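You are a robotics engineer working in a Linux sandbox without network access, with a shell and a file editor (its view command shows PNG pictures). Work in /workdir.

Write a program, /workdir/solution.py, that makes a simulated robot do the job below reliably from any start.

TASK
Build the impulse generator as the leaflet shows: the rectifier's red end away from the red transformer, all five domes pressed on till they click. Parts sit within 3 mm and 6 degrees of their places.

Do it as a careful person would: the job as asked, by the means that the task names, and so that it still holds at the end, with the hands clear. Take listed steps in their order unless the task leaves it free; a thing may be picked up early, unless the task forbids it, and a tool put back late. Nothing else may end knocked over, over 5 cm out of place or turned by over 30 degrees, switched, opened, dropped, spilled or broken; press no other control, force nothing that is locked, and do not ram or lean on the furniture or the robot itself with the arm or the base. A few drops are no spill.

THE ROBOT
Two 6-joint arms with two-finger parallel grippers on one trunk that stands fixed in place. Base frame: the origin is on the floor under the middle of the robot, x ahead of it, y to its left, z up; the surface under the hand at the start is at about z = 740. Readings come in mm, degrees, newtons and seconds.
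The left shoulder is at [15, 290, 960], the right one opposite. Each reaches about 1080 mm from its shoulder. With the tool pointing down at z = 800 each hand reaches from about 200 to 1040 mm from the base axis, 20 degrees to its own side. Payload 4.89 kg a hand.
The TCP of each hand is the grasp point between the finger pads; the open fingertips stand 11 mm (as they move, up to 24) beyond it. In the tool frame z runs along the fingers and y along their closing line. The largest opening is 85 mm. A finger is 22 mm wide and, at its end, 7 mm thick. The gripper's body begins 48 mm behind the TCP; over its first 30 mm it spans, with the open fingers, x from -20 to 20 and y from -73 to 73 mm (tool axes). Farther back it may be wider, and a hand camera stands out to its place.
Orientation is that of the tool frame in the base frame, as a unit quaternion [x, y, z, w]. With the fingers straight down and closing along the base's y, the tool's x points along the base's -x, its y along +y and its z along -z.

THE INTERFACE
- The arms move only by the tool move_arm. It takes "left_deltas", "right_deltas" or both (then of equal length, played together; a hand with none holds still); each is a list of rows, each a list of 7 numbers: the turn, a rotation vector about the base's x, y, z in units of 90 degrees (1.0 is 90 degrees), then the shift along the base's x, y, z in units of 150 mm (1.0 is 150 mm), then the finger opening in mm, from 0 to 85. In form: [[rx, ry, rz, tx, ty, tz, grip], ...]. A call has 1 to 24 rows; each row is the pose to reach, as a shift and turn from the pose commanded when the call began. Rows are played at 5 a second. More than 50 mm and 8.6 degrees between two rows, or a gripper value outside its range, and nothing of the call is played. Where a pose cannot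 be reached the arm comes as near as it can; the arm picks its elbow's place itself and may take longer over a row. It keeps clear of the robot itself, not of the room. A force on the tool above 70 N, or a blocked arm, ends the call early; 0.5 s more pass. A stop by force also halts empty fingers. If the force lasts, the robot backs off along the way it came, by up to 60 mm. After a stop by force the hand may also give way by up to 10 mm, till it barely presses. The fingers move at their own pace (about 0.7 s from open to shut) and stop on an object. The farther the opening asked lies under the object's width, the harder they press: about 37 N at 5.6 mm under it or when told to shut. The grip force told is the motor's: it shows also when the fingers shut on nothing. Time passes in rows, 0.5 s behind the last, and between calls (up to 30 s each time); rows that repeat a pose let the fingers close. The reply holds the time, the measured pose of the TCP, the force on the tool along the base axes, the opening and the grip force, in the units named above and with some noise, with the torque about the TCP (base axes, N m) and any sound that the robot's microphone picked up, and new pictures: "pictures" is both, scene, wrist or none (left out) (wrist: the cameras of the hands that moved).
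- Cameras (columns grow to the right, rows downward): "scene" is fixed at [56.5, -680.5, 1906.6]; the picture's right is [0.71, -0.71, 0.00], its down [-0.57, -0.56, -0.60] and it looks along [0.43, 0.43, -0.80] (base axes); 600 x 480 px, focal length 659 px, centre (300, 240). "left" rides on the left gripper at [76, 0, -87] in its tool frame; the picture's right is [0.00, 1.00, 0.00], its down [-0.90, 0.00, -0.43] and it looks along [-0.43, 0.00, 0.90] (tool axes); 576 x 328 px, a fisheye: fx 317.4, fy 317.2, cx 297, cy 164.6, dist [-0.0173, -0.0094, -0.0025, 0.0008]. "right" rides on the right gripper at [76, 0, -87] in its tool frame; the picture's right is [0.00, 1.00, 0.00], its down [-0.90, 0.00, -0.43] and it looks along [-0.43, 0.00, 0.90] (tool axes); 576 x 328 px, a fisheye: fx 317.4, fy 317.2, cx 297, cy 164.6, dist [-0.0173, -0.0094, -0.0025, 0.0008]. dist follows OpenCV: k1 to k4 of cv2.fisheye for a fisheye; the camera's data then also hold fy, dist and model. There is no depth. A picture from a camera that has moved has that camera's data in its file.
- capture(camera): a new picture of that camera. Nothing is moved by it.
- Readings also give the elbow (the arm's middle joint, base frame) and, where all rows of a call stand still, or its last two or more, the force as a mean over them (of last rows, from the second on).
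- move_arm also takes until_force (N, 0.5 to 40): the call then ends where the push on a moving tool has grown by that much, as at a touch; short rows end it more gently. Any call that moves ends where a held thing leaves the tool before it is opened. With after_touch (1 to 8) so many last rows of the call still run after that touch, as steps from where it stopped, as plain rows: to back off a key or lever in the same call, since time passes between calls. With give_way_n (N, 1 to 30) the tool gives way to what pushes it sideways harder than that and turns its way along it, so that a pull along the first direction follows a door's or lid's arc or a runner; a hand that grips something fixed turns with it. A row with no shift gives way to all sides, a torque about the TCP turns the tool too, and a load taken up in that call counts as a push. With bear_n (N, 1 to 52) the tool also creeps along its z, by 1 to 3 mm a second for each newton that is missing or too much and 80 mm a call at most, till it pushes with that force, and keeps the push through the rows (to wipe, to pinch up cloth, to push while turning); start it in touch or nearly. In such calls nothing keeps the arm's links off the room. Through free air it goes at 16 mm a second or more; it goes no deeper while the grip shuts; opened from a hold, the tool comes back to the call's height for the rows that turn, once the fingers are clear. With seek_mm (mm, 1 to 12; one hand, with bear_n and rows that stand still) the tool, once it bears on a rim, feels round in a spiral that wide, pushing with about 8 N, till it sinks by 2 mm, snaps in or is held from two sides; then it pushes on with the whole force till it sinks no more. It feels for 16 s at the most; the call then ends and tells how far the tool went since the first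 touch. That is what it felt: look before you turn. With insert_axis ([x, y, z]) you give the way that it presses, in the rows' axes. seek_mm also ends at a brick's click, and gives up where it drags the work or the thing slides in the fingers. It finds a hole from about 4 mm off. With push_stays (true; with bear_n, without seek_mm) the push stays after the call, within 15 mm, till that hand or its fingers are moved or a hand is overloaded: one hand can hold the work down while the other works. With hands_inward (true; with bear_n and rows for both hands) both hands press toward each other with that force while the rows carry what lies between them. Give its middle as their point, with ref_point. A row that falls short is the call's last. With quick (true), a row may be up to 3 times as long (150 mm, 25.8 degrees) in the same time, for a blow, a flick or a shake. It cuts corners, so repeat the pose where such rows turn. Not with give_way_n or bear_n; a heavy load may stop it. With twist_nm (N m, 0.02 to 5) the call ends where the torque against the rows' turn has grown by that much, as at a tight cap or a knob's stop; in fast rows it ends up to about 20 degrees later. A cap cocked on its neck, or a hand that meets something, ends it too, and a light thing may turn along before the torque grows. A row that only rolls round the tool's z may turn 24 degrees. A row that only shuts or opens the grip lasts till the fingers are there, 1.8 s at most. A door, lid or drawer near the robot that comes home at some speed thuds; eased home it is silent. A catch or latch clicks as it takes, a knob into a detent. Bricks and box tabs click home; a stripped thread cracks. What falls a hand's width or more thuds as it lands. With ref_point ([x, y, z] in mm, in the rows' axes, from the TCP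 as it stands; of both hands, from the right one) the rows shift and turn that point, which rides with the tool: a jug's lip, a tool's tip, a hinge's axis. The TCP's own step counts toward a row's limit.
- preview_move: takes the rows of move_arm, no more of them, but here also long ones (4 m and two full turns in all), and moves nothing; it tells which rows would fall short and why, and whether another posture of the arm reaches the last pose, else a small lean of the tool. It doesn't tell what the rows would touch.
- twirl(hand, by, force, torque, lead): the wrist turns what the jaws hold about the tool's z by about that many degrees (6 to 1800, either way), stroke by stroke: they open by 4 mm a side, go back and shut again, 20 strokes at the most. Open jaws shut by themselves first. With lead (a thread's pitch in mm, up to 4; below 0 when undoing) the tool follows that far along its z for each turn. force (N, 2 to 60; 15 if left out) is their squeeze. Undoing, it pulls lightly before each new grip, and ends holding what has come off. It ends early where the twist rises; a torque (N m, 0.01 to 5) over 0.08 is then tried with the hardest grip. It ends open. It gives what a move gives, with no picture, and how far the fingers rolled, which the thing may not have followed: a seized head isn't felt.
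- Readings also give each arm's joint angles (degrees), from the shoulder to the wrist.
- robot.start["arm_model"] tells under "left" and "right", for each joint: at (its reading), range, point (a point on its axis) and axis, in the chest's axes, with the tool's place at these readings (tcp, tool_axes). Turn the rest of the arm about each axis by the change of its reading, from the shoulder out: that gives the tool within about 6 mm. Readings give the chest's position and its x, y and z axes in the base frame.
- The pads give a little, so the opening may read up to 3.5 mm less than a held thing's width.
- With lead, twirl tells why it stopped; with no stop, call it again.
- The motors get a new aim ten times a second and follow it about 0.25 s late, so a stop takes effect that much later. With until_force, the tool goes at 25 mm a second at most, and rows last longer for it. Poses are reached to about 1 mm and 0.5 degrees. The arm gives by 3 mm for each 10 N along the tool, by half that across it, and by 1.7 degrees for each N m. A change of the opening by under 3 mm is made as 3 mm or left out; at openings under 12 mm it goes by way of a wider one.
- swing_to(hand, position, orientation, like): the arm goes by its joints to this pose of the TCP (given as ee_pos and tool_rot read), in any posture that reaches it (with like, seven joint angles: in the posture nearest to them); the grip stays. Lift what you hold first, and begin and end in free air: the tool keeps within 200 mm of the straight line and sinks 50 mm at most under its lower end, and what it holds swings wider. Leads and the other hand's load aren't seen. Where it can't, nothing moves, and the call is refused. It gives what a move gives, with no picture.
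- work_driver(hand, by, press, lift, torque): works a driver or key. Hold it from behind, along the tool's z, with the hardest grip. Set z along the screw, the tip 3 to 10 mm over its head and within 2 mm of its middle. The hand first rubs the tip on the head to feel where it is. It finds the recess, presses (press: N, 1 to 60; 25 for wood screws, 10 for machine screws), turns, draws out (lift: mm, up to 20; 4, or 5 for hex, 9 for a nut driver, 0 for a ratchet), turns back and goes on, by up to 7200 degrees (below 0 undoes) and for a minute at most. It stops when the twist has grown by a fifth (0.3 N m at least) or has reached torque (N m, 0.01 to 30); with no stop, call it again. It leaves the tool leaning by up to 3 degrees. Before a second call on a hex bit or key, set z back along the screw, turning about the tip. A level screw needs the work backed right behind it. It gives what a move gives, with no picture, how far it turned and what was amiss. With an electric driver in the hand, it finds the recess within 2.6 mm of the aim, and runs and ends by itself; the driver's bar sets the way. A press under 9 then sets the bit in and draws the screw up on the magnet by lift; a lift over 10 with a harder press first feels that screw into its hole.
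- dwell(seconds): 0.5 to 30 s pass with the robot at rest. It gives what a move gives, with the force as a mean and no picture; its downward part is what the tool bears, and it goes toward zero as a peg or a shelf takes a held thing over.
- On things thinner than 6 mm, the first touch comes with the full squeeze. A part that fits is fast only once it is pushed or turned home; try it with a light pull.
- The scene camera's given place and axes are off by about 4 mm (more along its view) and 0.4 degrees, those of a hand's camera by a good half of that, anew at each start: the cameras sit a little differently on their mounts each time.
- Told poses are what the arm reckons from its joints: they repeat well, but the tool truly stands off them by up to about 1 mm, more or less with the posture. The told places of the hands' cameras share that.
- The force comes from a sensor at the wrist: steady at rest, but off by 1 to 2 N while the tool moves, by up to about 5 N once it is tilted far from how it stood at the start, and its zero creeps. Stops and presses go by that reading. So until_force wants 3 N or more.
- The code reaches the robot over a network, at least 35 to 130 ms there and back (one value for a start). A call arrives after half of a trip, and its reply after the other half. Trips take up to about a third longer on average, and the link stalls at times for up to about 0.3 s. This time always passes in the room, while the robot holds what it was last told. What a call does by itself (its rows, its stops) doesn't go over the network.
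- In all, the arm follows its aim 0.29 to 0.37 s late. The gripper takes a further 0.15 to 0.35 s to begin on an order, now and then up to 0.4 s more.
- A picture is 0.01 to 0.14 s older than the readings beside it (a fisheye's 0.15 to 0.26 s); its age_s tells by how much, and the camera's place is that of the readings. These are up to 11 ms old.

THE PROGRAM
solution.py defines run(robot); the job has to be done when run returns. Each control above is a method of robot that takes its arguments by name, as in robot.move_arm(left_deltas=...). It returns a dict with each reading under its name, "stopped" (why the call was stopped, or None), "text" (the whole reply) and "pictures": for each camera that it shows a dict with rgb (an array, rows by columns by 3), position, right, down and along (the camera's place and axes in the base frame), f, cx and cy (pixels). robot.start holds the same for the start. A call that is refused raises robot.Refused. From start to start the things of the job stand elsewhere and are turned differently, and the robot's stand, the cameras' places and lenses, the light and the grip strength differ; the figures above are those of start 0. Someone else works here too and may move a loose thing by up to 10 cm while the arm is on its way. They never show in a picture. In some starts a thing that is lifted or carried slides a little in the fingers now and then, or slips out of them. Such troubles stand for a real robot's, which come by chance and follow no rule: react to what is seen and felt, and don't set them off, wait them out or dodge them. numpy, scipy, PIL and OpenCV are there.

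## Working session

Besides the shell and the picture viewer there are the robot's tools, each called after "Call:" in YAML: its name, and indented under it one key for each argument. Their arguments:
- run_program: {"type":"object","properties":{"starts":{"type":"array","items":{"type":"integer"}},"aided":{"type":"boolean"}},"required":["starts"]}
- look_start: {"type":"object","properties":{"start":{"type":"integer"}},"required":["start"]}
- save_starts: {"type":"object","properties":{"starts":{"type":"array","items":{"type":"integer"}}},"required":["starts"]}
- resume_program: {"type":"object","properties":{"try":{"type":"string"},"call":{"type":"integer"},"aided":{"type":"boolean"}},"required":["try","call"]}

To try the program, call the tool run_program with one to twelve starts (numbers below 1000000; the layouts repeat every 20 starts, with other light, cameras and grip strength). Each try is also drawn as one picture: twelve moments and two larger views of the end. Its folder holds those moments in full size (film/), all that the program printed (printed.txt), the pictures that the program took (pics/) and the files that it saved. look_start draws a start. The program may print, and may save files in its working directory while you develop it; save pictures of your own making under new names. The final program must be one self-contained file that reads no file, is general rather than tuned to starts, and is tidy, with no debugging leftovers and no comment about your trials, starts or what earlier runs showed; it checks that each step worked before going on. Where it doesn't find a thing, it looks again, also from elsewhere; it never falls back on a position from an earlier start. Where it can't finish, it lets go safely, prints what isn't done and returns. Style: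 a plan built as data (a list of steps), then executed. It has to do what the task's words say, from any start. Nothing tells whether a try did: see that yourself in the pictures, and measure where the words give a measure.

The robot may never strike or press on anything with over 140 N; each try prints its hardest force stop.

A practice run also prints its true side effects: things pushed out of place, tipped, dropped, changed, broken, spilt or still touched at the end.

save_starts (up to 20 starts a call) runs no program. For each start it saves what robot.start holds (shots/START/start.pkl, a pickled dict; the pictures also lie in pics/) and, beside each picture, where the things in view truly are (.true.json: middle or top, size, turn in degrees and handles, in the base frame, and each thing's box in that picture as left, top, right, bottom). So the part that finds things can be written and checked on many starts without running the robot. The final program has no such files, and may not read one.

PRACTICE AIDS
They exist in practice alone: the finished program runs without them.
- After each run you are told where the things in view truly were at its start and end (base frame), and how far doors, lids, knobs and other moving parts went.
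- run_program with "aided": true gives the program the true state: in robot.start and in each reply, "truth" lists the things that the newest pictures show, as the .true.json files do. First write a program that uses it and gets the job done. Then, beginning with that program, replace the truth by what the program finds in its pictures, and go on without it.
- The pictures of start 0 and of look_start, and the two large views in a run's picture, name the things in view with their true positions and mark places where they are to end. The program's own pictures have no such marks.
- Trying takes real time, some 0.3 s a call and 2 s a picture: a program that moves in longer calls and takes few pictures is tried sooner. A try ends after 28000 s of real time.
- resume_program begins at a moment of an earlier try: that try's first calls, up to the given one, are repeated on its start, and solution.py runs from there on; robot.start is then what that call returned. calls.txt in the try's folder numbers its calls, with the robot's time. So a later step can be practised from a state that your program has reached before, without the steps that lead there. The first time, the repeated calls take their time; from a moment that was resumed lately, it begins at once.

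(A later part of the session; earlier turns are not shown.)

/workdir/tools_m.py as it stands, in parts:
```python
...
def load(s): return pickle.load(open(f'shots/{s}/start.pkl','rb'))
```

View /workdir/pics/scenes0.png

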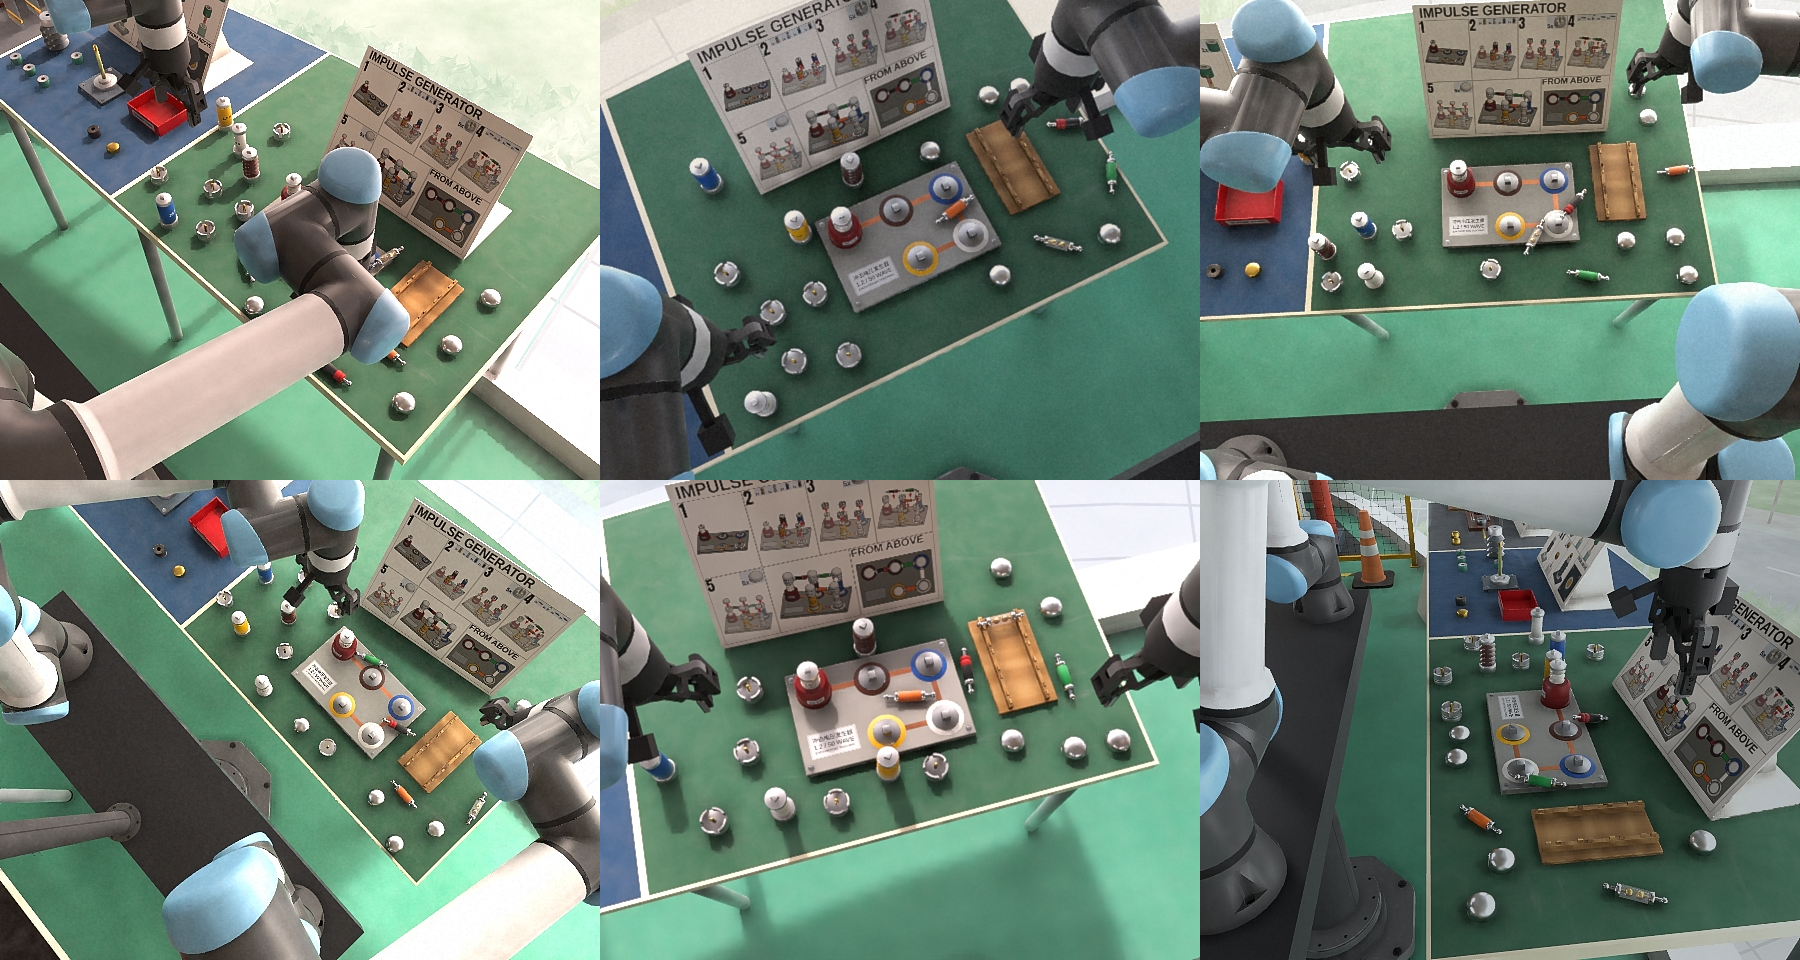

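View /workdir/pics/scenes1.png

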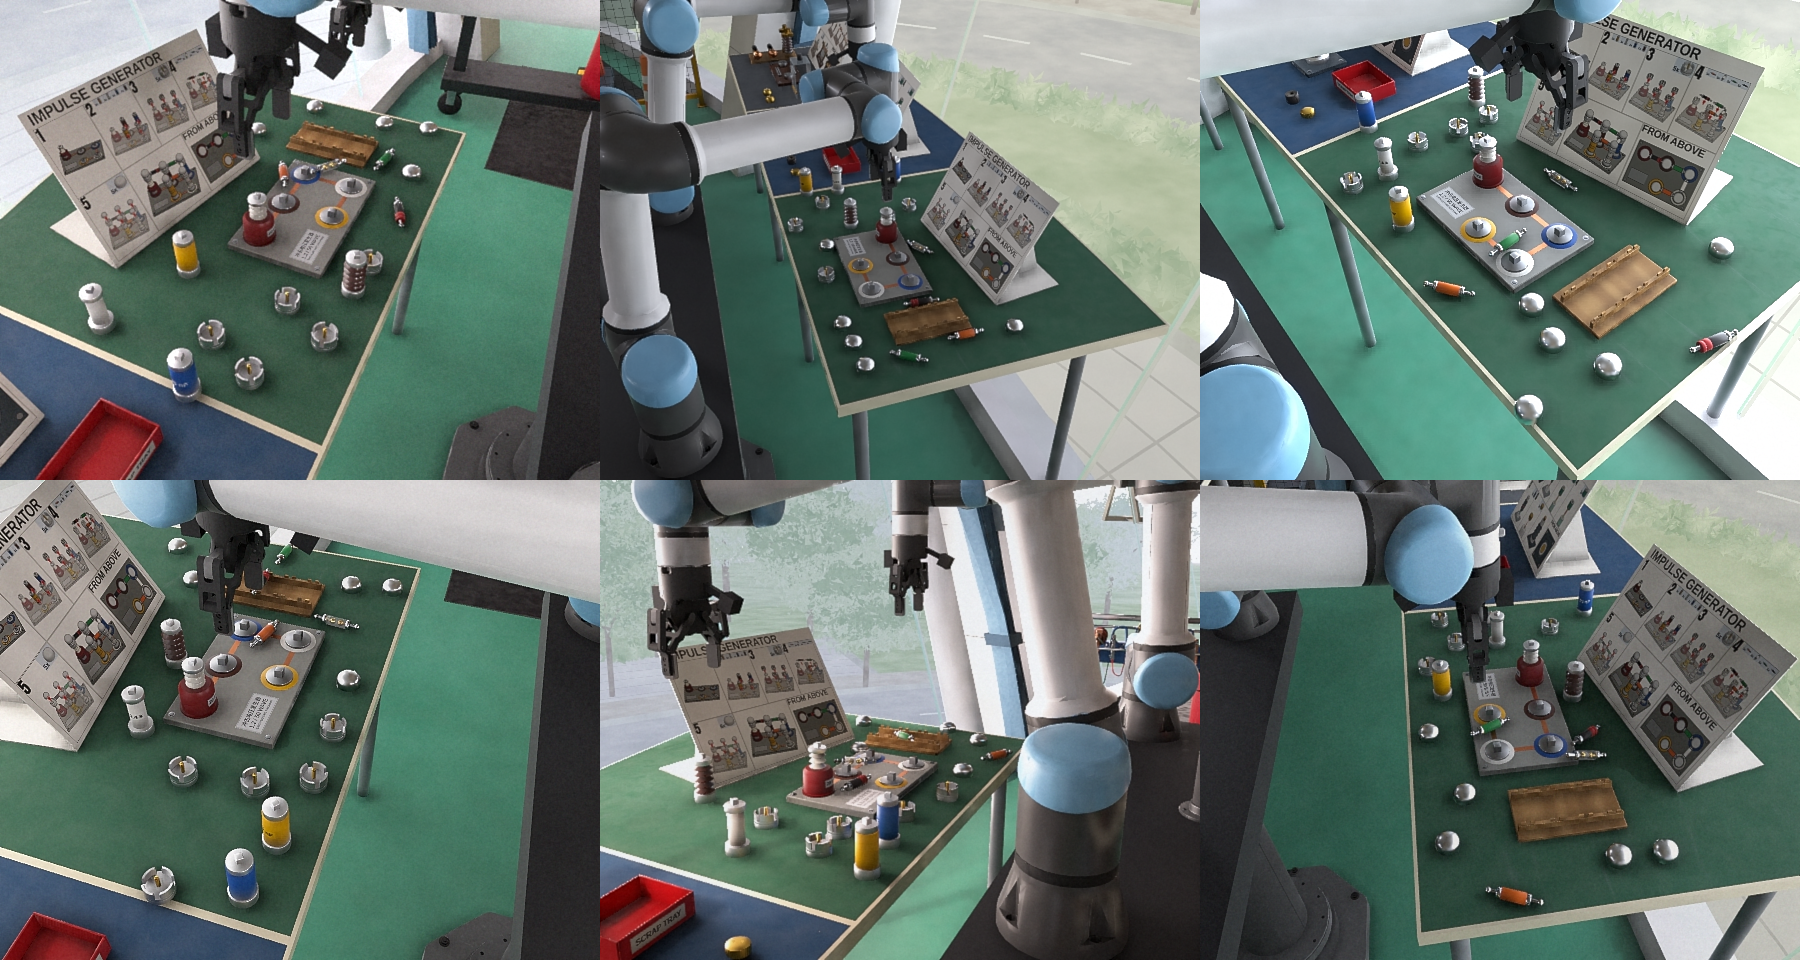

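View /workdir/pics/scenes2.png

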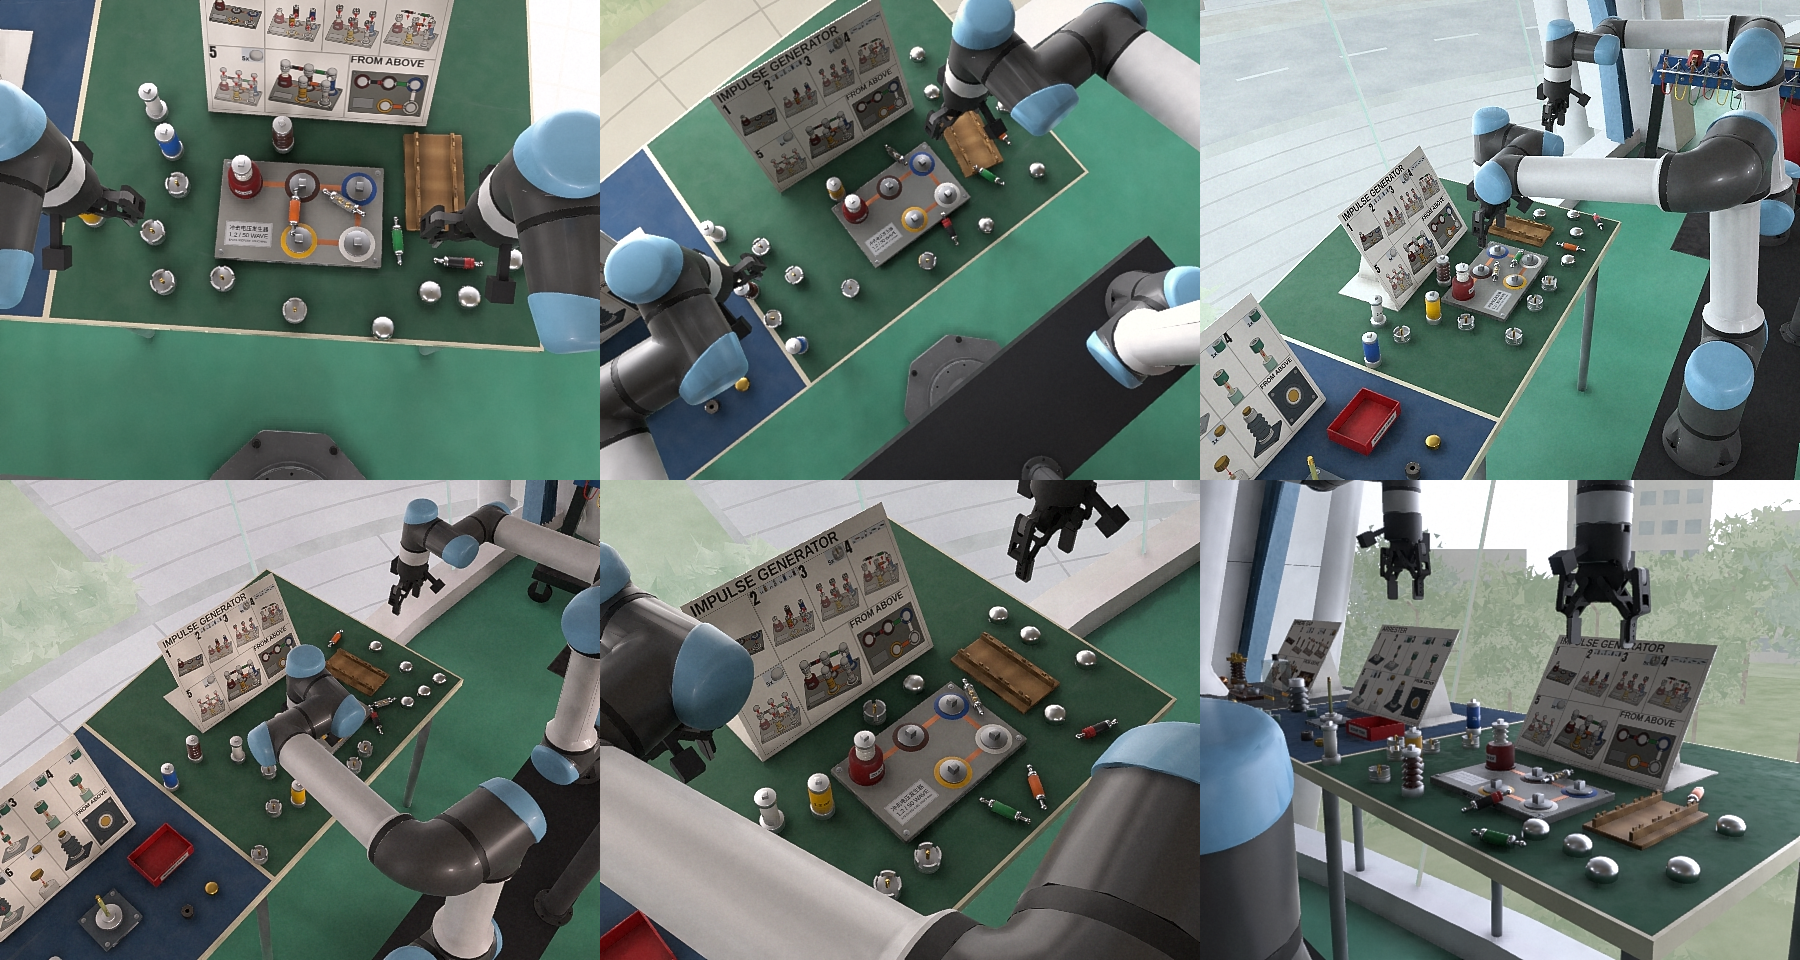

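View /workdir/pics/scenes3.png

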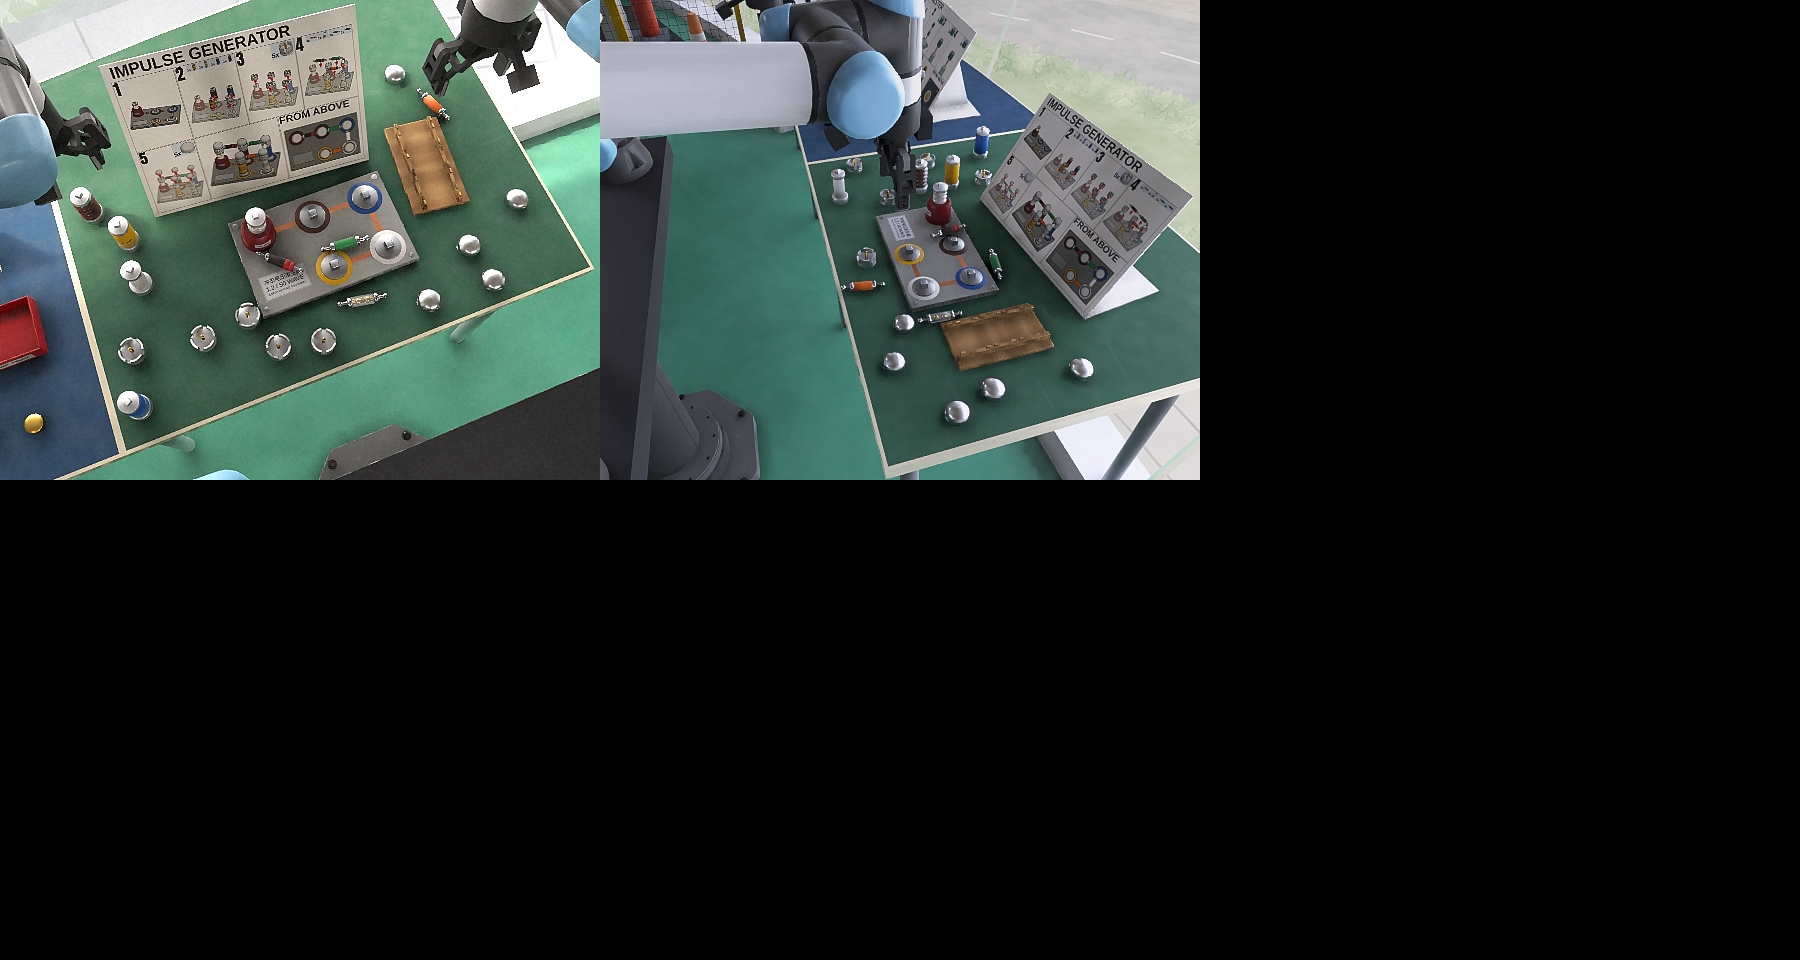

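```bash
cd /workdir; python3 -c "
import json
for s in range(20):
    th={}
    for c in ['scene','left','right']:
        for t in json.load(open(f'shots/{s}/pics/000_{c}.true.json'))['things']:
            th[(t['name'],tuple(t['centre']))]=t
    print('---',s,len(th))
    for k,t in sorted(th.items()):
        print('  ',t['name'],t['centre'],t['yaw'],t['tilt'],t['foot_top_z'], {a:b for a,b in t.items() if a not in('name','centre','yaw','tilt','foot_top_z','size','box')} or '')
" > all_true.txt; head -130 all_true.txt; grep -e '---' all_true.txt | tr '\n' ' '; cut -d'[' -f1 all_true.txt | sort | uniq -c | grep -v -e '---'
```

```text
--- 0 16
   blue capacitor [521.0, 191.0, 787.0] 29.0 0 [740.0, 834.0] 
   connecting cup [558.0, 105.0, 757.0] 65.0 0 [740.0, 774.0] 
   connecting cup [589.0, 312.0, 757.0] 171.0 0 [740.0, 774.0] 
   connecting cup [650.0, 187.0, 757.0] -57.0 0 [740.0, 774.0] 
   connecting cup [657.0, 87.0, 757.0] -98.0 0 [740.0, 774.0] 
   connecting cup [896.0, 208.0, 757.0] -145.0 0 [740.0, 774.0] 
   corona dome [549.0, -463.0, 752.0] 107.0 0 [740.0, 764.0] 
   corona dome [584.0, -268.0, 752.0] 155.0 0 [740.0, 764.0] 
   corona dome [708.0, -454.0, 752.0] 74.0 0 [740.0, 764.0] 
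   green resistor [559.0, -26.0, 749.0] 64.0 162 [737.0, 760.0] 
   orange resistor [611.0, -371.0, 749.0] -90.0 0 [740.0, 758.0] 
   rectifier stick [505.0, -324.0, 749.0] -87.0 0 [740.0, 758.0] 
   spark gap tube [775.0, -233.0, 763.0] 170.0 18 [751.0, 774.0] 
   support insulator [746.0, 159.0, 787.0] 122.0 0 [740.0, 834.0] 
   tail resistor [785.0, 237.0, 787.0] -88.0 0 [740.0, 834.0] 
   yellow capacitor [821.0, 334.0, 787.0] -12.0 0 [740.0, 834.0] 
--- 1 16
   blue capacitor [951.0, 158.0, 787.0] 50.0 0 [740.0, 834.0] 
   connecting cup [534.0, 51.0, 757.0] 47.0 0 [740.0, 774.0] 
   connecting cup [565.0, 140.0, 757.0] 97.0 0 [740.0, 774.0] 
   connecting cup [661.0, 61.0, 757.0] 153.0 0 [740.0, 774.0] 
   connecting cup [662.0, 143.0, 757.0] -26.0 0 [740.0, 774.0] 
   connecting cup [764.0, 192.0, 757.0] 77.0 0 [740.0, 774.0] 
   corona dome [831.0, -255.0, 752.0] -140.0 0 [740.0, 764.0] 
   corona dome [882.0, -486.0, 752.0] 2.0 0 [740.0, 764.0] 
   corona dome [892.0, -419.0, 752.0] -12.0 0 [740.0, 764.0] 
   green resistor [638.0, -554.0, 749.0] -31.0 0 [740.0, 758.0] 
   orange resistor [696.0, -239.0, 763.0] -78.0 0 [754.0, 772.0] 
   rectifier stick [768.0, -535.0, 749.0] 70.0 0 [740.0, 758.0] 
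   spark gap tube [557.0, -386.0, 749.0] -131.0 0 [740.0, 758.0] 
   support insulator [844.0, -95.0, 787.0] 37.0 0 [740.0, 834.0] 
   tail resistor [521.0, 214.0, 787.0] -70.0 0 [740.0, 834.0] 
   yellow capacitor [782.0, 41.0, 787.0] -127.0 0 [740.0, 834.0] 
--- 2 16
   blue capacitor [546.0, 224.0, 787.0] -112.0 0 [740.0, 834.0] 
   connecting cup [433.0, 295.0, 757.0] -6.0 0 [740.0, 774.0] 
   connecting cup [443.0, -43.0, 757.0] 25.0 0 [740.0, 774.0] 
   connecting cup [543.0, 146.0, 757.0] 143.0 0 [740.0, 774.0] 
   connecting cup [691.0, 267.0, 757.0] -93.0 0 [740.0, 774.0] 
   connecting cup [772.0, 206.0, 757.0] -53.0 0 [740.0, 774.0] 
   corona dome [497.0, -449.0, 752.0] 172.0 0 [740.0, 764.0] 
   corona dome [799.0, -433.0, 752.0] -127.0 0 [740.0, 764.0] 
   corona dome [875.0, -417.0, 752.0] -32.0 0 [740.0, 764.0] 
   green resistor [421.0, -250.0, 749.0] 77.0 0 [740.0, 758.0] 
   orange resistor [658.0, -478.0, 749.0] -84.0 0 [740.0, 758.0] 
   rectifier stick [582.0, -233.0, 763.0] 137.0 2 [752.0, 775.0] 
   spark gap tube [509.0, -141.0, 763.0] -31.0 0 [754.0, 773.0] 
   support insulator [504.0, 311.0, 787.0] 62.0 0 [740.0, 834.0] 
   tail resistor [434.0, 206.0, 787.0] 126.0 0 [740.0, 834.0] 
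   yellow capacitor [740.0, 367.0, 787.0] 41.0 0 [740.0, 834.0] 
--- 3 16
   blue capacitor [579.0, 249.0, 787.0] -101.0 0 [740.0, 834.0] 
   connecting cup [389.0, -194.0, 757.0] 170.0 0 [740.0, 774.0] 
   connecting cup [458.0, 275.0, 757.0] -115.0 0 [740.0, 774.0] 
   connecting cup [477.0, 61.0, 757.0] 94.0 0 [740.0, 774.0] 
   connecting cup [649.0, 53.0, 757.0] 167.0 0 [740.0, 774.0] 
   connecting cup [656.0, 175.0, 757.0] 109.0 0 [740.0, 774.0] 
   corona dome [394.0, -363.0, 752.0] -143.0 0 [740.0, 764.0] 
   corona dome [447.0, -514.0, 752.0] -37.0 0 [740.0, 764.0] 
   corona dome [822.0, -454.0, 752.0] -84.0 0 [740.0, 764.0] 
   green resistor [624.0, -107.0, 763.0] 113.0 0 [754.0, 772.0] 
   orange resistor [449.0, -405.0, 749.0] 88.0 0 [740.0, 758.0] 
   rectifier stick [553.0, -277.0, 763.0] 110.0 0 [754.0, 773.0] 
   spark gap tube [555.0, -547.0, 749.0] -167.0 0 [740.0, 758.0] 
   support insulator [548.0, 124.0, 787.0] 92.0 0 [740.0, 834.0] 
   tail resistor [373.0, 24.0, 787.0] -76.0 0 [740.0, 834.0] 
   yellow capacitor [439.0, 184.0, 787.0] 108.0 0 [740.0, 834.0] 
--- 4 16
   blue capacitor [672.0, 390.0, 787.0] 129.0 0 [740.0, 834.0] 
   connecting cup [542.0, 120.0, 757.0] -143.0 0 [740.0, 774.0] 
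   connecting cup [558.0, -54.0, 757.0] 99.0 0 [740.0, 774.0] 
   connecting cup [563.0, 321.0, 757.0] 96.0 0 [740.0, 774.0] 
   connecting cup [667.0, 248.0, 757.0] -36.0 0 [740.0, 774.0] 
   connecting cup [779.0, 223.0, 757.0] -13.0 0 [740.0, 774.0] 
   corona dome [531.0, -295.0, 752.0] -161.0 0 [740.0, 764.0] 
   corona dome [572.0, -196.0, 752.0] 110.0 0 [740.0, 764.0] 
   corona dome [803.0, -350.0, 752.0] -140.0 0 [740.0, 764.0] 
   green resistor [663.0, -326.0, 749.0] 178.0 162 [737.0, 760.0] 
   orange resistor [692.0, -45.0, 763.0] 78.0 0 [754.0, 772.0] 
   rectifier stick [718.0, -160.0, 749.0] -8.0 0 [740.0, 758.0] 
   spark gap tube [794.0, -246.0, 766.0] -90.0 0 [756.0, 775.0] 
   support insulator [812.0, 6.0, 787.0] -128.0 0 [740.0, 834.0] 
   tail resistor [556.0, 209.0, 787.0] 38.0 0 [740.0, 834.0] 
   yellow capacitor [576.0, 24.0, 787.0] 146.0 0 [740.0, 834.0] 
--- 5 16
   blue capacitor [630.0, 176.0, 787.0] -110.0 0 [740.0, 834.0] 
   connecting cup [358.0, 141.0, 757.0] -178.0 0 [740.0, 774.0] 
   connecting cup [373.0, 0.0, 757.0] 175.0 0 [740.0, 774.0] 
   connecting cup [436.0, 286.0, 757.0] -167.0 0 [740.0, 774.0] 
   connecting cup [545.0, 185.0, 757.0] 85.0 0 [740.0, 774.0] 
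   connecting cup [732.0, 207.0, 757.0] -19.0 0 [740.0, 774.0] 
   corona dome [397.0, -460.0, 752.0] -93.0 0 [740.0, 764.0] 
   corona dome [434.0, -385.0, 752.0] 155.0 0 [740.0, 764.0] 
   corona dome [751.0, -385.0, 752.0] -17.0 0 [740.0, 764.0] 
   green resistor [519.0, -235.0, 763.0] -20.0 16 [751.0, 774.0] 
   orange resistor [408.0, -300.0, 749.0] -47.0 0 [740.0, 758.0] 
   rectifier stick [653.0, -61.0, 759.0] -163.0 20 [735.0, 783.0] 
   spark gap tube [616.0, -464.0, 749.0] -23.0 0 [740.0, 758.0] 
   support insulator [465.0, 179.0, 787.0] 154.0 0 [740.0, 834.0] 
   tail resistor [603.0, 303.0, 787.0] 171.0 0 [740.0, 834.0] 
   yellow capacitor [602.0, 89.0, 787.0] 32.0 0 [740.0, 834.0] 
--- 6 16
   blue capacitor [640.0, 449.0, 787.0] -174.0 0 [740.0, 834.0] 
   connecting cup [480.0, 94.0, 757.0] -93.0 0 [740.0, 774.0] 
   connecting cup [491.0, 282.0, 757.0] 9.0 0 [740.0, 774.0] 
   connecting cup [567.0, 390.0, 757.0] 129.0 0 [740.0, 774.0] 
   connecting cup [577.0, 239.0, 757.0] -121.0 0 [740.0, 774.0] 
   connecting cup [656.0, 354.0, 757.0] 51.0 0 [740.0, 774.0] 
   corona dome [505.0, -395.0, 752.0] 29.0 0 [740.0, 764.0] 
   corona dome [608.0, -373.0, 752.0] 164.0 0 [740.0, 764.0] 
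   corona dome [793.0, -373.0, 752.0] -85.0 0 [740.0, 764.0] 
   green resistor [560.0, -228.0, 749.0] 82.0 0 [740.0, 758.0] 
   orange resistor [734.0, -70.0, 763.0] 121.0 17 [751.0, 774.0] 
   rectifier stick [476.0, -68.0, 749.0] 113.0 0 [740.0, 758.0] 
   spark gap tube [657.0, -134.0, 763.0] -124.0 3 [752.0, 775.0] 
   support insulator [488.0, 161.0, 787.0] 30.0 0 [740.0, 834.0] 
   tail resistor [835.0, 403.0, 787.0] 110.0 0 [740.0, 834.0] 
   yellow capacitor [774.0, 239.0, 787.0] -21.0 0 [740.0, 834.0] 
--- 7 16
   blue capacitor [768.0, 476.0, 787.0] -128.0 0 [740.0, 834.0] 
   connecting cup [410.0, 304.0, 757.0] 144.0 0 [740.0, 774.0] 
   connecting cup [444.0, 52.0, 757.0] 177.0 0 [740.0, 774.0] 
   connecting cup [512.0, 402.0, 757.0] 15.0 0 [740.0, 774.0] 
   connecting cup [682.0, 269.0, 757.0] 74.0 0 [740.0, 774.0] 
   connecting cup [760.0, 307.0, 757.0] -33.0 0 [740.0, 774.0] 
   corona dome [441.0, -137.0, 752.0] 16.0 0 [740.0, 764.0] 
   corona dome [449.0, -208.0, 752.0] 170.0 0 [740.0, 764.0] 
   corona dome [831.0, -275.0, 752.0] 81.0 0 [740.0, 764.0] 
   green resistor [558.0, -291.0, 749.0] 144.0 0 [740.0, 758.0] 
--- 0 16 --- 1 16 --- 2 16 --- 3 16 --- 4 16 --- 5 16 --- 6 16 --- 7 16 --- 8 16 --- 9 16 --- 10 16 --- 11 16 --- 12 16 --- 13 16 --- 14 16 --- 15 16 --- 16 16 --- 17 16 --- 18 16 --- 19 16      20    blue capacitor 
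    100    connecting cup 
     60    corona dome 
     20    green resistor 
     20    orange resistor 
     20    rectifier stick 
     20    spark gap tube 
     20    support insulator 
     20    tail resistor 
     20    yellow capacitor 
```

```bash
cd /workdir; mkdir -p dev; cat > dev/xlib.py <<'E'
import numpy as np, cv2, pickle, math
from scipy.spatial.transform import Rotation as Rot
DOWN = Rot.from_quat([0,1,0,0])
CAM_P = np.array([76.,0,-87]); 
def Rz(a): return Rot.from_euler('z',a,degrees=True)
def Ry(a): return Rot.from_euler('y',a,degrees=True)
def Rx(a): return Rot.from_euler('x',a,degrees=True)
class X:
    def __init__(s,robot):
        s.r=robot; s.last=robot.start; s.n=0
        s.p={h:np.array(robot.start[h+'_ee_pos'],float) for h in('left','right')}
        s.R={h:Rot.from_quat(robot.start[h+'_tool_rot']) for h in('left','right')}
        s.g={h:85. for h in('left','right')}
        s.shots=[]
    def sync(s,h):
        s.p[h]=np.array(s.last[h+'_ee_pos'],float); s.R[h]=Rot.from_quat(s.last[h+'_tool_rot'])
    def go(s,h,p=None,R=None,g=None,step=40,astep=8,hold=0,**kw):
        p=s.p[h] if p is None else np.array(p,float); R=s.R[h] if R is None else R
        if g is not None: s.g[h]=g
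        d=p-s.p[h]; rv=(R*s.R[h].inv()).as_rotvec(degrees=True)
        n=max(1,math.ceil(max(np.linalg.norm(d)/step,np.linalg.norm(rv)/astep)))
        while n>0:
            m=min(n,24-hold); d=p-s.p[h]; rv=(R*s.R[h].inv()).as_rotvec(degrees=True)
            rows=[[*(rv*i/n/90),*(d*i/n/150),s.g[h]] for i in range(1,m+1)]
            if m==n: rows+= [rows[-1]]*hold
            s.last=s.r.move_arm(**{h+'_deltas':[[float(x) for x in r] for r in rows]},**kw)
            s.p[h]=s.p[h]+d*m/n; s.R[h]=Rot.from_rotvec(rv*m/n,degrees=True)*s.R[h]
            n-=m
            if s.last['stopped']:
                print('stopped',s.last['stopped']); s.sync(h); break
        e=np.array(s.last[h+'_ee_pos'])-s.p[h]
        if np.linalg.norm(e)>2: print('off',h,e.round(1))
        return s.last
    def snap(s,h,name):
        r=s.r.capture(camera=h); pic=r['pictures'][h]
        s.shots.append(dict(name=name,hand=h,pic=pic,read={k:v for k,v in r.items() if k!='pictures'},p=s.p.get(h),q=s.R[h].as_quat() if h in s.R else None))
        cv2.imwrite(f'x_{name}.png',pic['rgb'][...,::-1]); return pic
    def look(s,h,target,dist,yaw=0,tilt=0):
        R=Rz(yaw)*Ry(-tilt)*DOWN
        al=R.apply([-0.429,0,0.903]); c=np.array(target)-al*dist
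        return c-R.apply(CAM_P),R
    def save(s): pickle.dump(s.shots,open('shots.pkl','wb'))
E
cat > dev/e1.py <<'E'
def run(robot):
    x=X(robot)
    h='right'
    x.go('left',[450,450,1100])
    x.go(h,[600,-100,1100])
    x.go(h,*x.look(h,[690,-20,750],420,0,-25),hold=1); x.snap(h,'top')
    print(x.last['text'])
    x.go(h,*x.look(h,[950,-20,860],330,0,25),hold=1); x.snap(h,'leaf0')
    x.go(h,*x.look(h,[690,-20,750],260,0,-10),hold=1); x.snap(h,'plate')
    print(robot.capture(camera='scene').keys())
    x.save()
E
cat dev/xlib.py dev/e1.py > solution.py
```

```text
(no output)
```

Call:
run_program:
  starts: [4]

```text
start 4: the program ran to its end; ended at 10 s after 9 calls; force stops 0; side effects: none; picture: runs/003_start4/film.png
truly, at the start (base frame, mm): support insulator middle [812.0, 6.0, 787.0], turned -128.0 degrees; blue capacitor middle [672.0, 390.0, 787.0], turned 129.0 degrees; tail resistor middle [556.0, 209.0, 787.0], turned 38.0 degrees; yellow capacitor middle [576.0, 24.0, 787.0], turned 146.0 degrees; connecting cup middle [558.0, -54.0, 757.0], turned 99.0 degrees; connecting cup middle [542.0, 120.0, 757.0], turned -143.0 degrees; connecting cup middle [779.0, 223.0, 757.0], turned -13.0 degrees; connecting cup middle [563.0, 321.0, 757.0], turned 96.0 degrees; connecting cup middle [667.0, 248.0, 757.0], turned -36.0 degrees; rectifier stick middle [718.0, -160.0, 749.0], turned -8.0 degrees; green resistor middle [663.0, -326.0, 749.0], turned 178.0 degrees; spark gap tube middle [794.0, -246.0, 766.0], turned -90.0 degrees; orange resistor middle [692.0, -45.0, 763.0], turned 78.0 degrees; corona dome middle [803.0, -350.0, 752.0], turned -140.0 degrees; corona dome middle [572.0, -196.0, 752.0], turned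 110.0 degrees; corona dome middle [531.0, -295.0, 752.0], turned -161.0 degrees
truly, at the end (base frame, mm): support insulator middle [812.0, 6.0, 787.0], turned -128.0 degrees; blue capacitor middle [672.0, 390.0, 787.0], turned 129.0 degrees; tail resistor middle [556.0, 209.0, 787.0], turned 38.0 degrees; yellow capacitor middle [576.0, 24.0, 787.0], turned 146.0 degrees; connecting cup middle [558.0, -54.0, 757.0], turned 99.0 degrees; connecting cup middle [542.0, 120.0, 757.0], turned -143.0 degrees; connecting cup middle [779.0, 223.0, 757.0], turned -13.0 degrees; connecting cup middle [563.0, 321.0, 757.0], turned 96.0 degrees; connecting cup middle [667.0, 248.0, 757.0], turned -36.0 degrees; rectifier stick middle [718.0, -160.0, 749.0], turned -8.0 degrees; green resistor middle [663.0, -326.0, 749.0], turned 178.0 degrees; spark gap tube middle [794.0, -246.0, 766.0], turned -90.0 degrees; orange resistor middle [692.0, -45.0, 763.0], turned 78.0 degrees; corona dome middle [803.0, -350.0, 752.0], turned -140.0 degrees; corona dome middle [572.0, -196.0, 752.0], turned 110.0 degrees; corona dome middle [531.0, -295.0, 752.0], turned -161.0 degrees
off right [-13.5  -9.    4.3]
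time_s: 5.4
left_ee_pos: [449.7, 449.7, 1099.8]
left_tool_rot: [0.0, 1.0, 0.0, 0.0]
left_wrist_force: [0.0, 0.1, -0.2]
left_moment: [-0.01, -0.01, 0.0]
left_grip_width: 85.3
left_grip_force: 0.1
left_joint angles: [-24.4, -17.0, 0.0, 110.6, 93.6, 90.0, -24.4]
left_elbow: [-49.9, 361.9, 1366.1]
right_ee_pos: [705.6, -29.0, 1063.2]
right_tool_rot: [0.001, 0.982, -0.001, -0.191]
right_wrist_force: [0.6, 0.1, -1.4]
right_moment: [-0.01, 0.16, 0.0]
right_grip_width: 85.3
right_grip_force: 0.0
right_joint angles: [18.8, 59.7, 0.0, 7.9, 46.7, 83.2, 17.5]
right_elbow: [404.9, -294.8, 1174.1]
right hand out of reach, approached as far as the arm can: row 4 (row 4: the arm is stretched; short by 17.0 mm and 3.0 degrees)
right joints allow a turn about the tool's z of: [150.0, -190.0]
chest position: [0.1, 0.3, 959.9]
chest axes: [[1.0, 0.0001, -0.0001], [-0.0001, 1.0, 0.0], [0.0001, 0.0, 1.0]]
off right [-13.8  -9.1   4.5]
off right [-14.1  -9.3   4.7]
dict_keys(['stopped', 'text', 'taken', 'pictures'])
```

```bash
cd /workdir; ls runs/003_start4 runs/003_start4/*/; cat runs/003_start4/calls.txt; cat > dev/mont.py <<'E'
import sys,cv2,numpy as np
out,cols,sc=sys.argv[1],int(sys.argv[2]),float(sys.argv[3])
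ims=[cv2.imread(f) for f in sys.argv[4:]]
ims=[cv2.resize(i,None,fx=sc,fy=sc,interpolation=cv2.INTER_CUBIC) for i in ims]
H=max(i.shape[0] for i in ims); W=max(i.shape[1] for i in ims)
ims=[cv2.copyMakeBorder(i,0,H-i.shape[0],0,W-i.shape[1],0) for i in ims]
for i,f in zip(ims,sys.argv[4:]): cv2.putText(i,f.split('/')[-1][:-4],(4,14),0,0.5,(0,255,255),1)
while len(ims)%cols: ims.append(np.zeros_like(ims[0]))
cv2.imwrite(out,np.vstack([np.hstack(ims[i:i+cols]) for i in range(0,len(ims),cols)]))
E
python3 dev/mont.py pics/m.png 2 1.6 $(find runs/003_start4 -name 'x_*.png')
```

```text
runs/003_start4:
calls.txt
film
film.png
pics
printed.txt
shots.pkl
solution.py
x_leaf0.png
x_plate.png
x_top.png

runs/003_start4/film/:
00_0s.png
01_0s.png
02_5s.png
03_5s.png
04_5s.png
05_5s.png
06_10s.png
07_10s.png
08_10s.png
09_10s.png
10_10s.png
11_10s.png

runs/003_start4/pics/:
000_left.json
000_left.png
000_right.json
000_right.png
000_scene.json
000_scene.png
005_right.json
005_right.png
007_right.json
007_right.png
009_right.json
009_right.png
010_scene.json
010_scene.png
1 2.0 s move_arm
2 3.8 s move_arm
3 5.4 s move_arm
4 5.5 s capture
5 8.0 s move_arm
6 8.1 s capture
7 10.1 s move_arm
8 10.2 s capture
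9 10.3 s capture
```

View /workdir/pics/m.png

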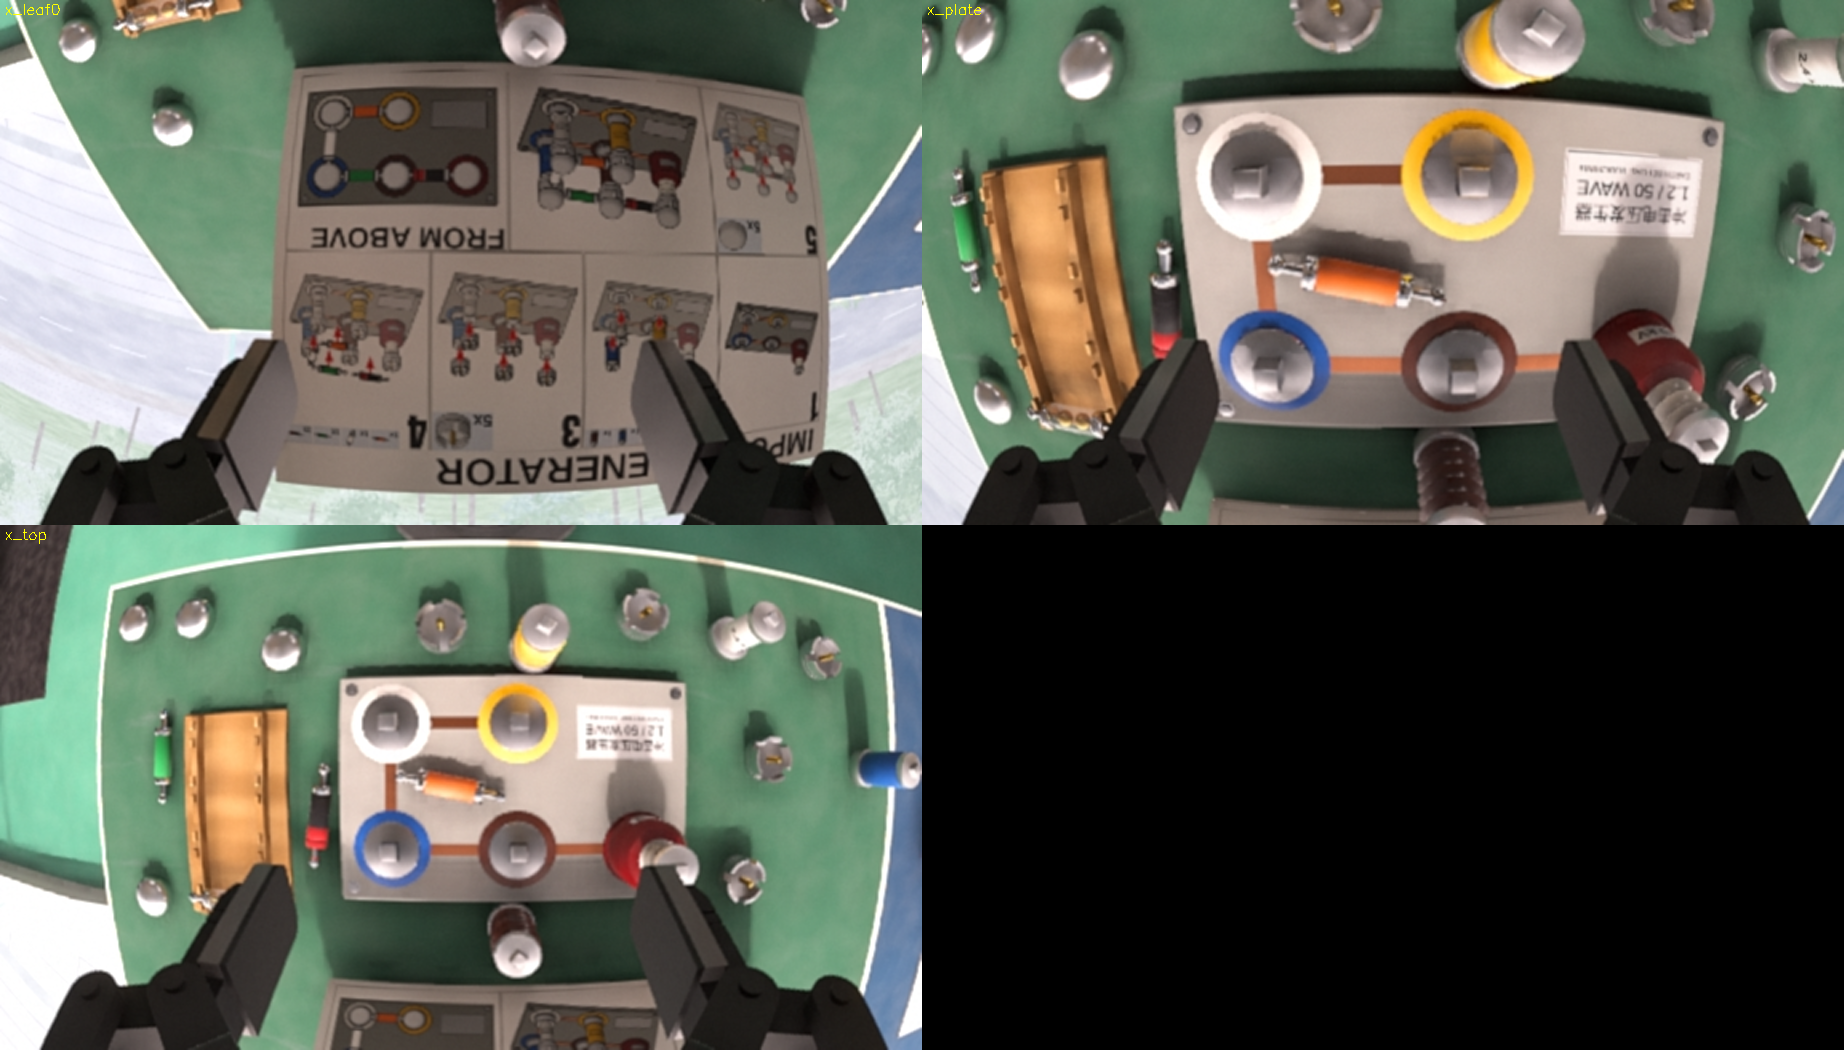

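```bash
cd /workdir; cat > dev/cam.py <<'E'
import numpy as np, cv2, pickle
def proj(c,P):
    P=np.asarray(P,float); d=P-np.asarray(c['position'])
    x=d@np.asarray(c['right']); y=d@np.asarray(c['down']); z=d@np.asarray(c['along'])
    if 'dist' in c:
        r=np.hypot(x,y)+1e-9; th=np.arctan2(r,z); k=c['dist']; t2=th*th
        s=th*(1+t2*(k[0]+t2*(k[1]+t2*(k[2]+t2*k[3]))))/r
        return np.stack([c['cx']+c['f']*s*x,c['cy']+c['fy']*s*y],-1)
    return np.stack([c['cx']+c['f']*x/z,c['cy']+c['f']*y/z],-1)
def ray(c,uv):
    uv=np.asarray(uv,float); x=(uv[...,0]-c['cx'])/c['f']; y=(uv[...,1]-c['cy'])/c.get('fy',c['f'])
    if 'dist' in c:
        rd=np.hypot(x,y)+1e-12; th=rd.copy(); k=c['dist']
        for _ in range(10):
            t2=th*th; th=rd/(1+t2*(k[0]+t2*(k[1]+t2*(k[2]+t2*k[3]))))
        x,y,z=x*np.sin(th)/rd,y*np.sin(th)/rd,np.cos(th)
    else: z=np.ones_like(x)
    d=x[...,None]*np.asarray(c['right'])+y[...,None]*np.asarray(c['down'])+z[...,None]*np.asarray(c['along'])
    return d/np.linalg.norm(d,axis=-1,keepdims=True)
def onz(c,uv,z):
    d=ray(c,uv); p=np.asarray(c['position']); return p+d*((z-p[2])/d[...,2])[...,None]
def tri(obs):
    A=np.zeros((3,3));b=np.zeros(3)
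    for c,uv in obs:
        d=ray(c,uv); M=np.eye(3)-np.outer(d,d); A+=M; b+=M@np.asarray(c['position'])
    return np.linalg.solve(A,b)
def plane_view(c,o,ex,ey,w,h,res):
    u,v=np.meshgrid((np.arange(int(w/res))+.5)*res-w/2,(np.arange(int(h/res))+.5)*res-h/2)
    P=np.asarray(o,float)+u[...,None]*np.asarray(ex,float)+v[...,None]*np.asarray(ey,float)
    m=proj(c,P).astype(np.float32)
    return cv2.remap(c['rgb'],m[...,0],m[...,1],cv2.INTER_CUBIC)
def shots(run): return {s['name']:s for s in pickle.load(open(run+'/shots.pkl','rb'))}
E
python3 -c "
import sys; sys.path.insert(0,'dev')
from cam import *
S=shots('runs/003_start4'); t=S['top']['pic']; l=S['leaf0']['pic']; p=S['plate']['pic']
print(S['top']['read'].keys(), t.keys())
for uv in [(296,69),(804,96),(210,330)]: print(onz(l,np.array(uv)/1.6,740))
print(tri([(l,np.array([296,69])/1.6),(t,np.array([331,983-525])/1.6)]))
for a,b in [((388,721),(1249,183)),((520,721),(1474,180)),((388,852),(1268,381)),((519,852),(1463,382)),((351,690),(1191,124)),((676,692),(1710,135)),((341,678),(1175,107)),((686,683),(1723,122))]:
    print(tri([(t,(np.array(a)-[0,525])/1.6),(p,(np.array(b)-[922,0])/1.6)]).round(1))
"
sed -i "s/if s.last\['stopped'\]:/if s.last['stopped'] or 'out of reach' in s.last['text']:/" dev/xlib.py
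```

```text
dict_keys(['stopped', 'text', 'taken']) dict_keys(['position', 'right', 'down', 'along', 'f', 'cx', 'cy', 'fy', 'dist', 'model', 'age_s', 'rgb'])
[ 873.45009675 -165.02866444  740.        ]
[878.45458132 259.04039592 740.        ]
[1294.79902942 -429.67946166  740.        ]
[ 891.9461941  -175.49824768  711.53059924]
[637.9 -96.8 773.6]
[637.9   8.  769.7]
[742.5 -96.8 776. ]
[741.9   7.  776.3]
[ 609.1 -132.8  753.5]
[607.9 148.6 752.5]
[ 599.2 -141.   755.8]
[599.1 159.8 750.1]
```

```bash
cd /workdir; cat > dev/e2.py <<'E'
def run(robot):
    x=X(robot)
    h='right'
    x.go('left',[450,500,1100])
    x.go(h,[600,-100,1100])
    def L(name,t,d,yaw,tilt,h='right'):
        p,R=x.look(h,t,d,yaw,tilt)
        x.go(h,p,R,hold=2); x.snap(h,name); print(name,p.round())
    for i,(t,d) in enumerate([([905,-85,810],185),([905,60,810],185),([960,-90,905],185),([960,50,905],185)]):
        L(f'leaf{i}',t,d,0,25)
    x.go(h,[650,-100,1000],DOWN)
    L('peg_a',[638,-97,765],170,0,-25)
    L('peg_b',[638,-97,765],170,0,20)
    L('peg_c',[638,-97,765],170,90,20)
    L('stick_a',[692,-45,763],170,0,-25)
    L('stick_b',[692,-45,763],170,0,20)
    x.go(h,[600,-100,980],DOWN)
    L('cup_a',[558,-54,760],160,0,-25)
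    L('cup_b',[558,-54,760],160,0,0)
    L('cup_c',[558,-54,760],170,45,30)
    L('dome_a',[572,-196,755],160,0,-25)
    L('dome_b',[572,-196,755],160,0,30)
    x.go(h,[600,-200,980],DOWN)
    L('green',[663,-326,750],160,90,0)
    L('rect',[718,-160,750],160,90,0)
    L('spark',[794,-246,766],160,0,0)
    x.go(h,[600,-100,1000],DOWN)
    L('col_a',[576,24,830],160,0,-25)
    L('col_b',[576,24,800],200,0,35)
    x.go(h,[600,0,1000],DOWN)
    L('trafo',[742,112,820],200,0,25)
    L('ins',[812,6,800],220,0,20)
    x.go(h,[500,-300,1050],DOWN)
    x.go('left',[500,200,1000])
    L('tail',[556,209,800],200,0,35,'left')
    x.go('left',[550,300,1000],DOWN)
    L('blue',[672,390,800],200,0,35,'left')
    x.save()
E
cat dev/xlib.py dev/e2.py > solution.py
```

```text
(no output)
```

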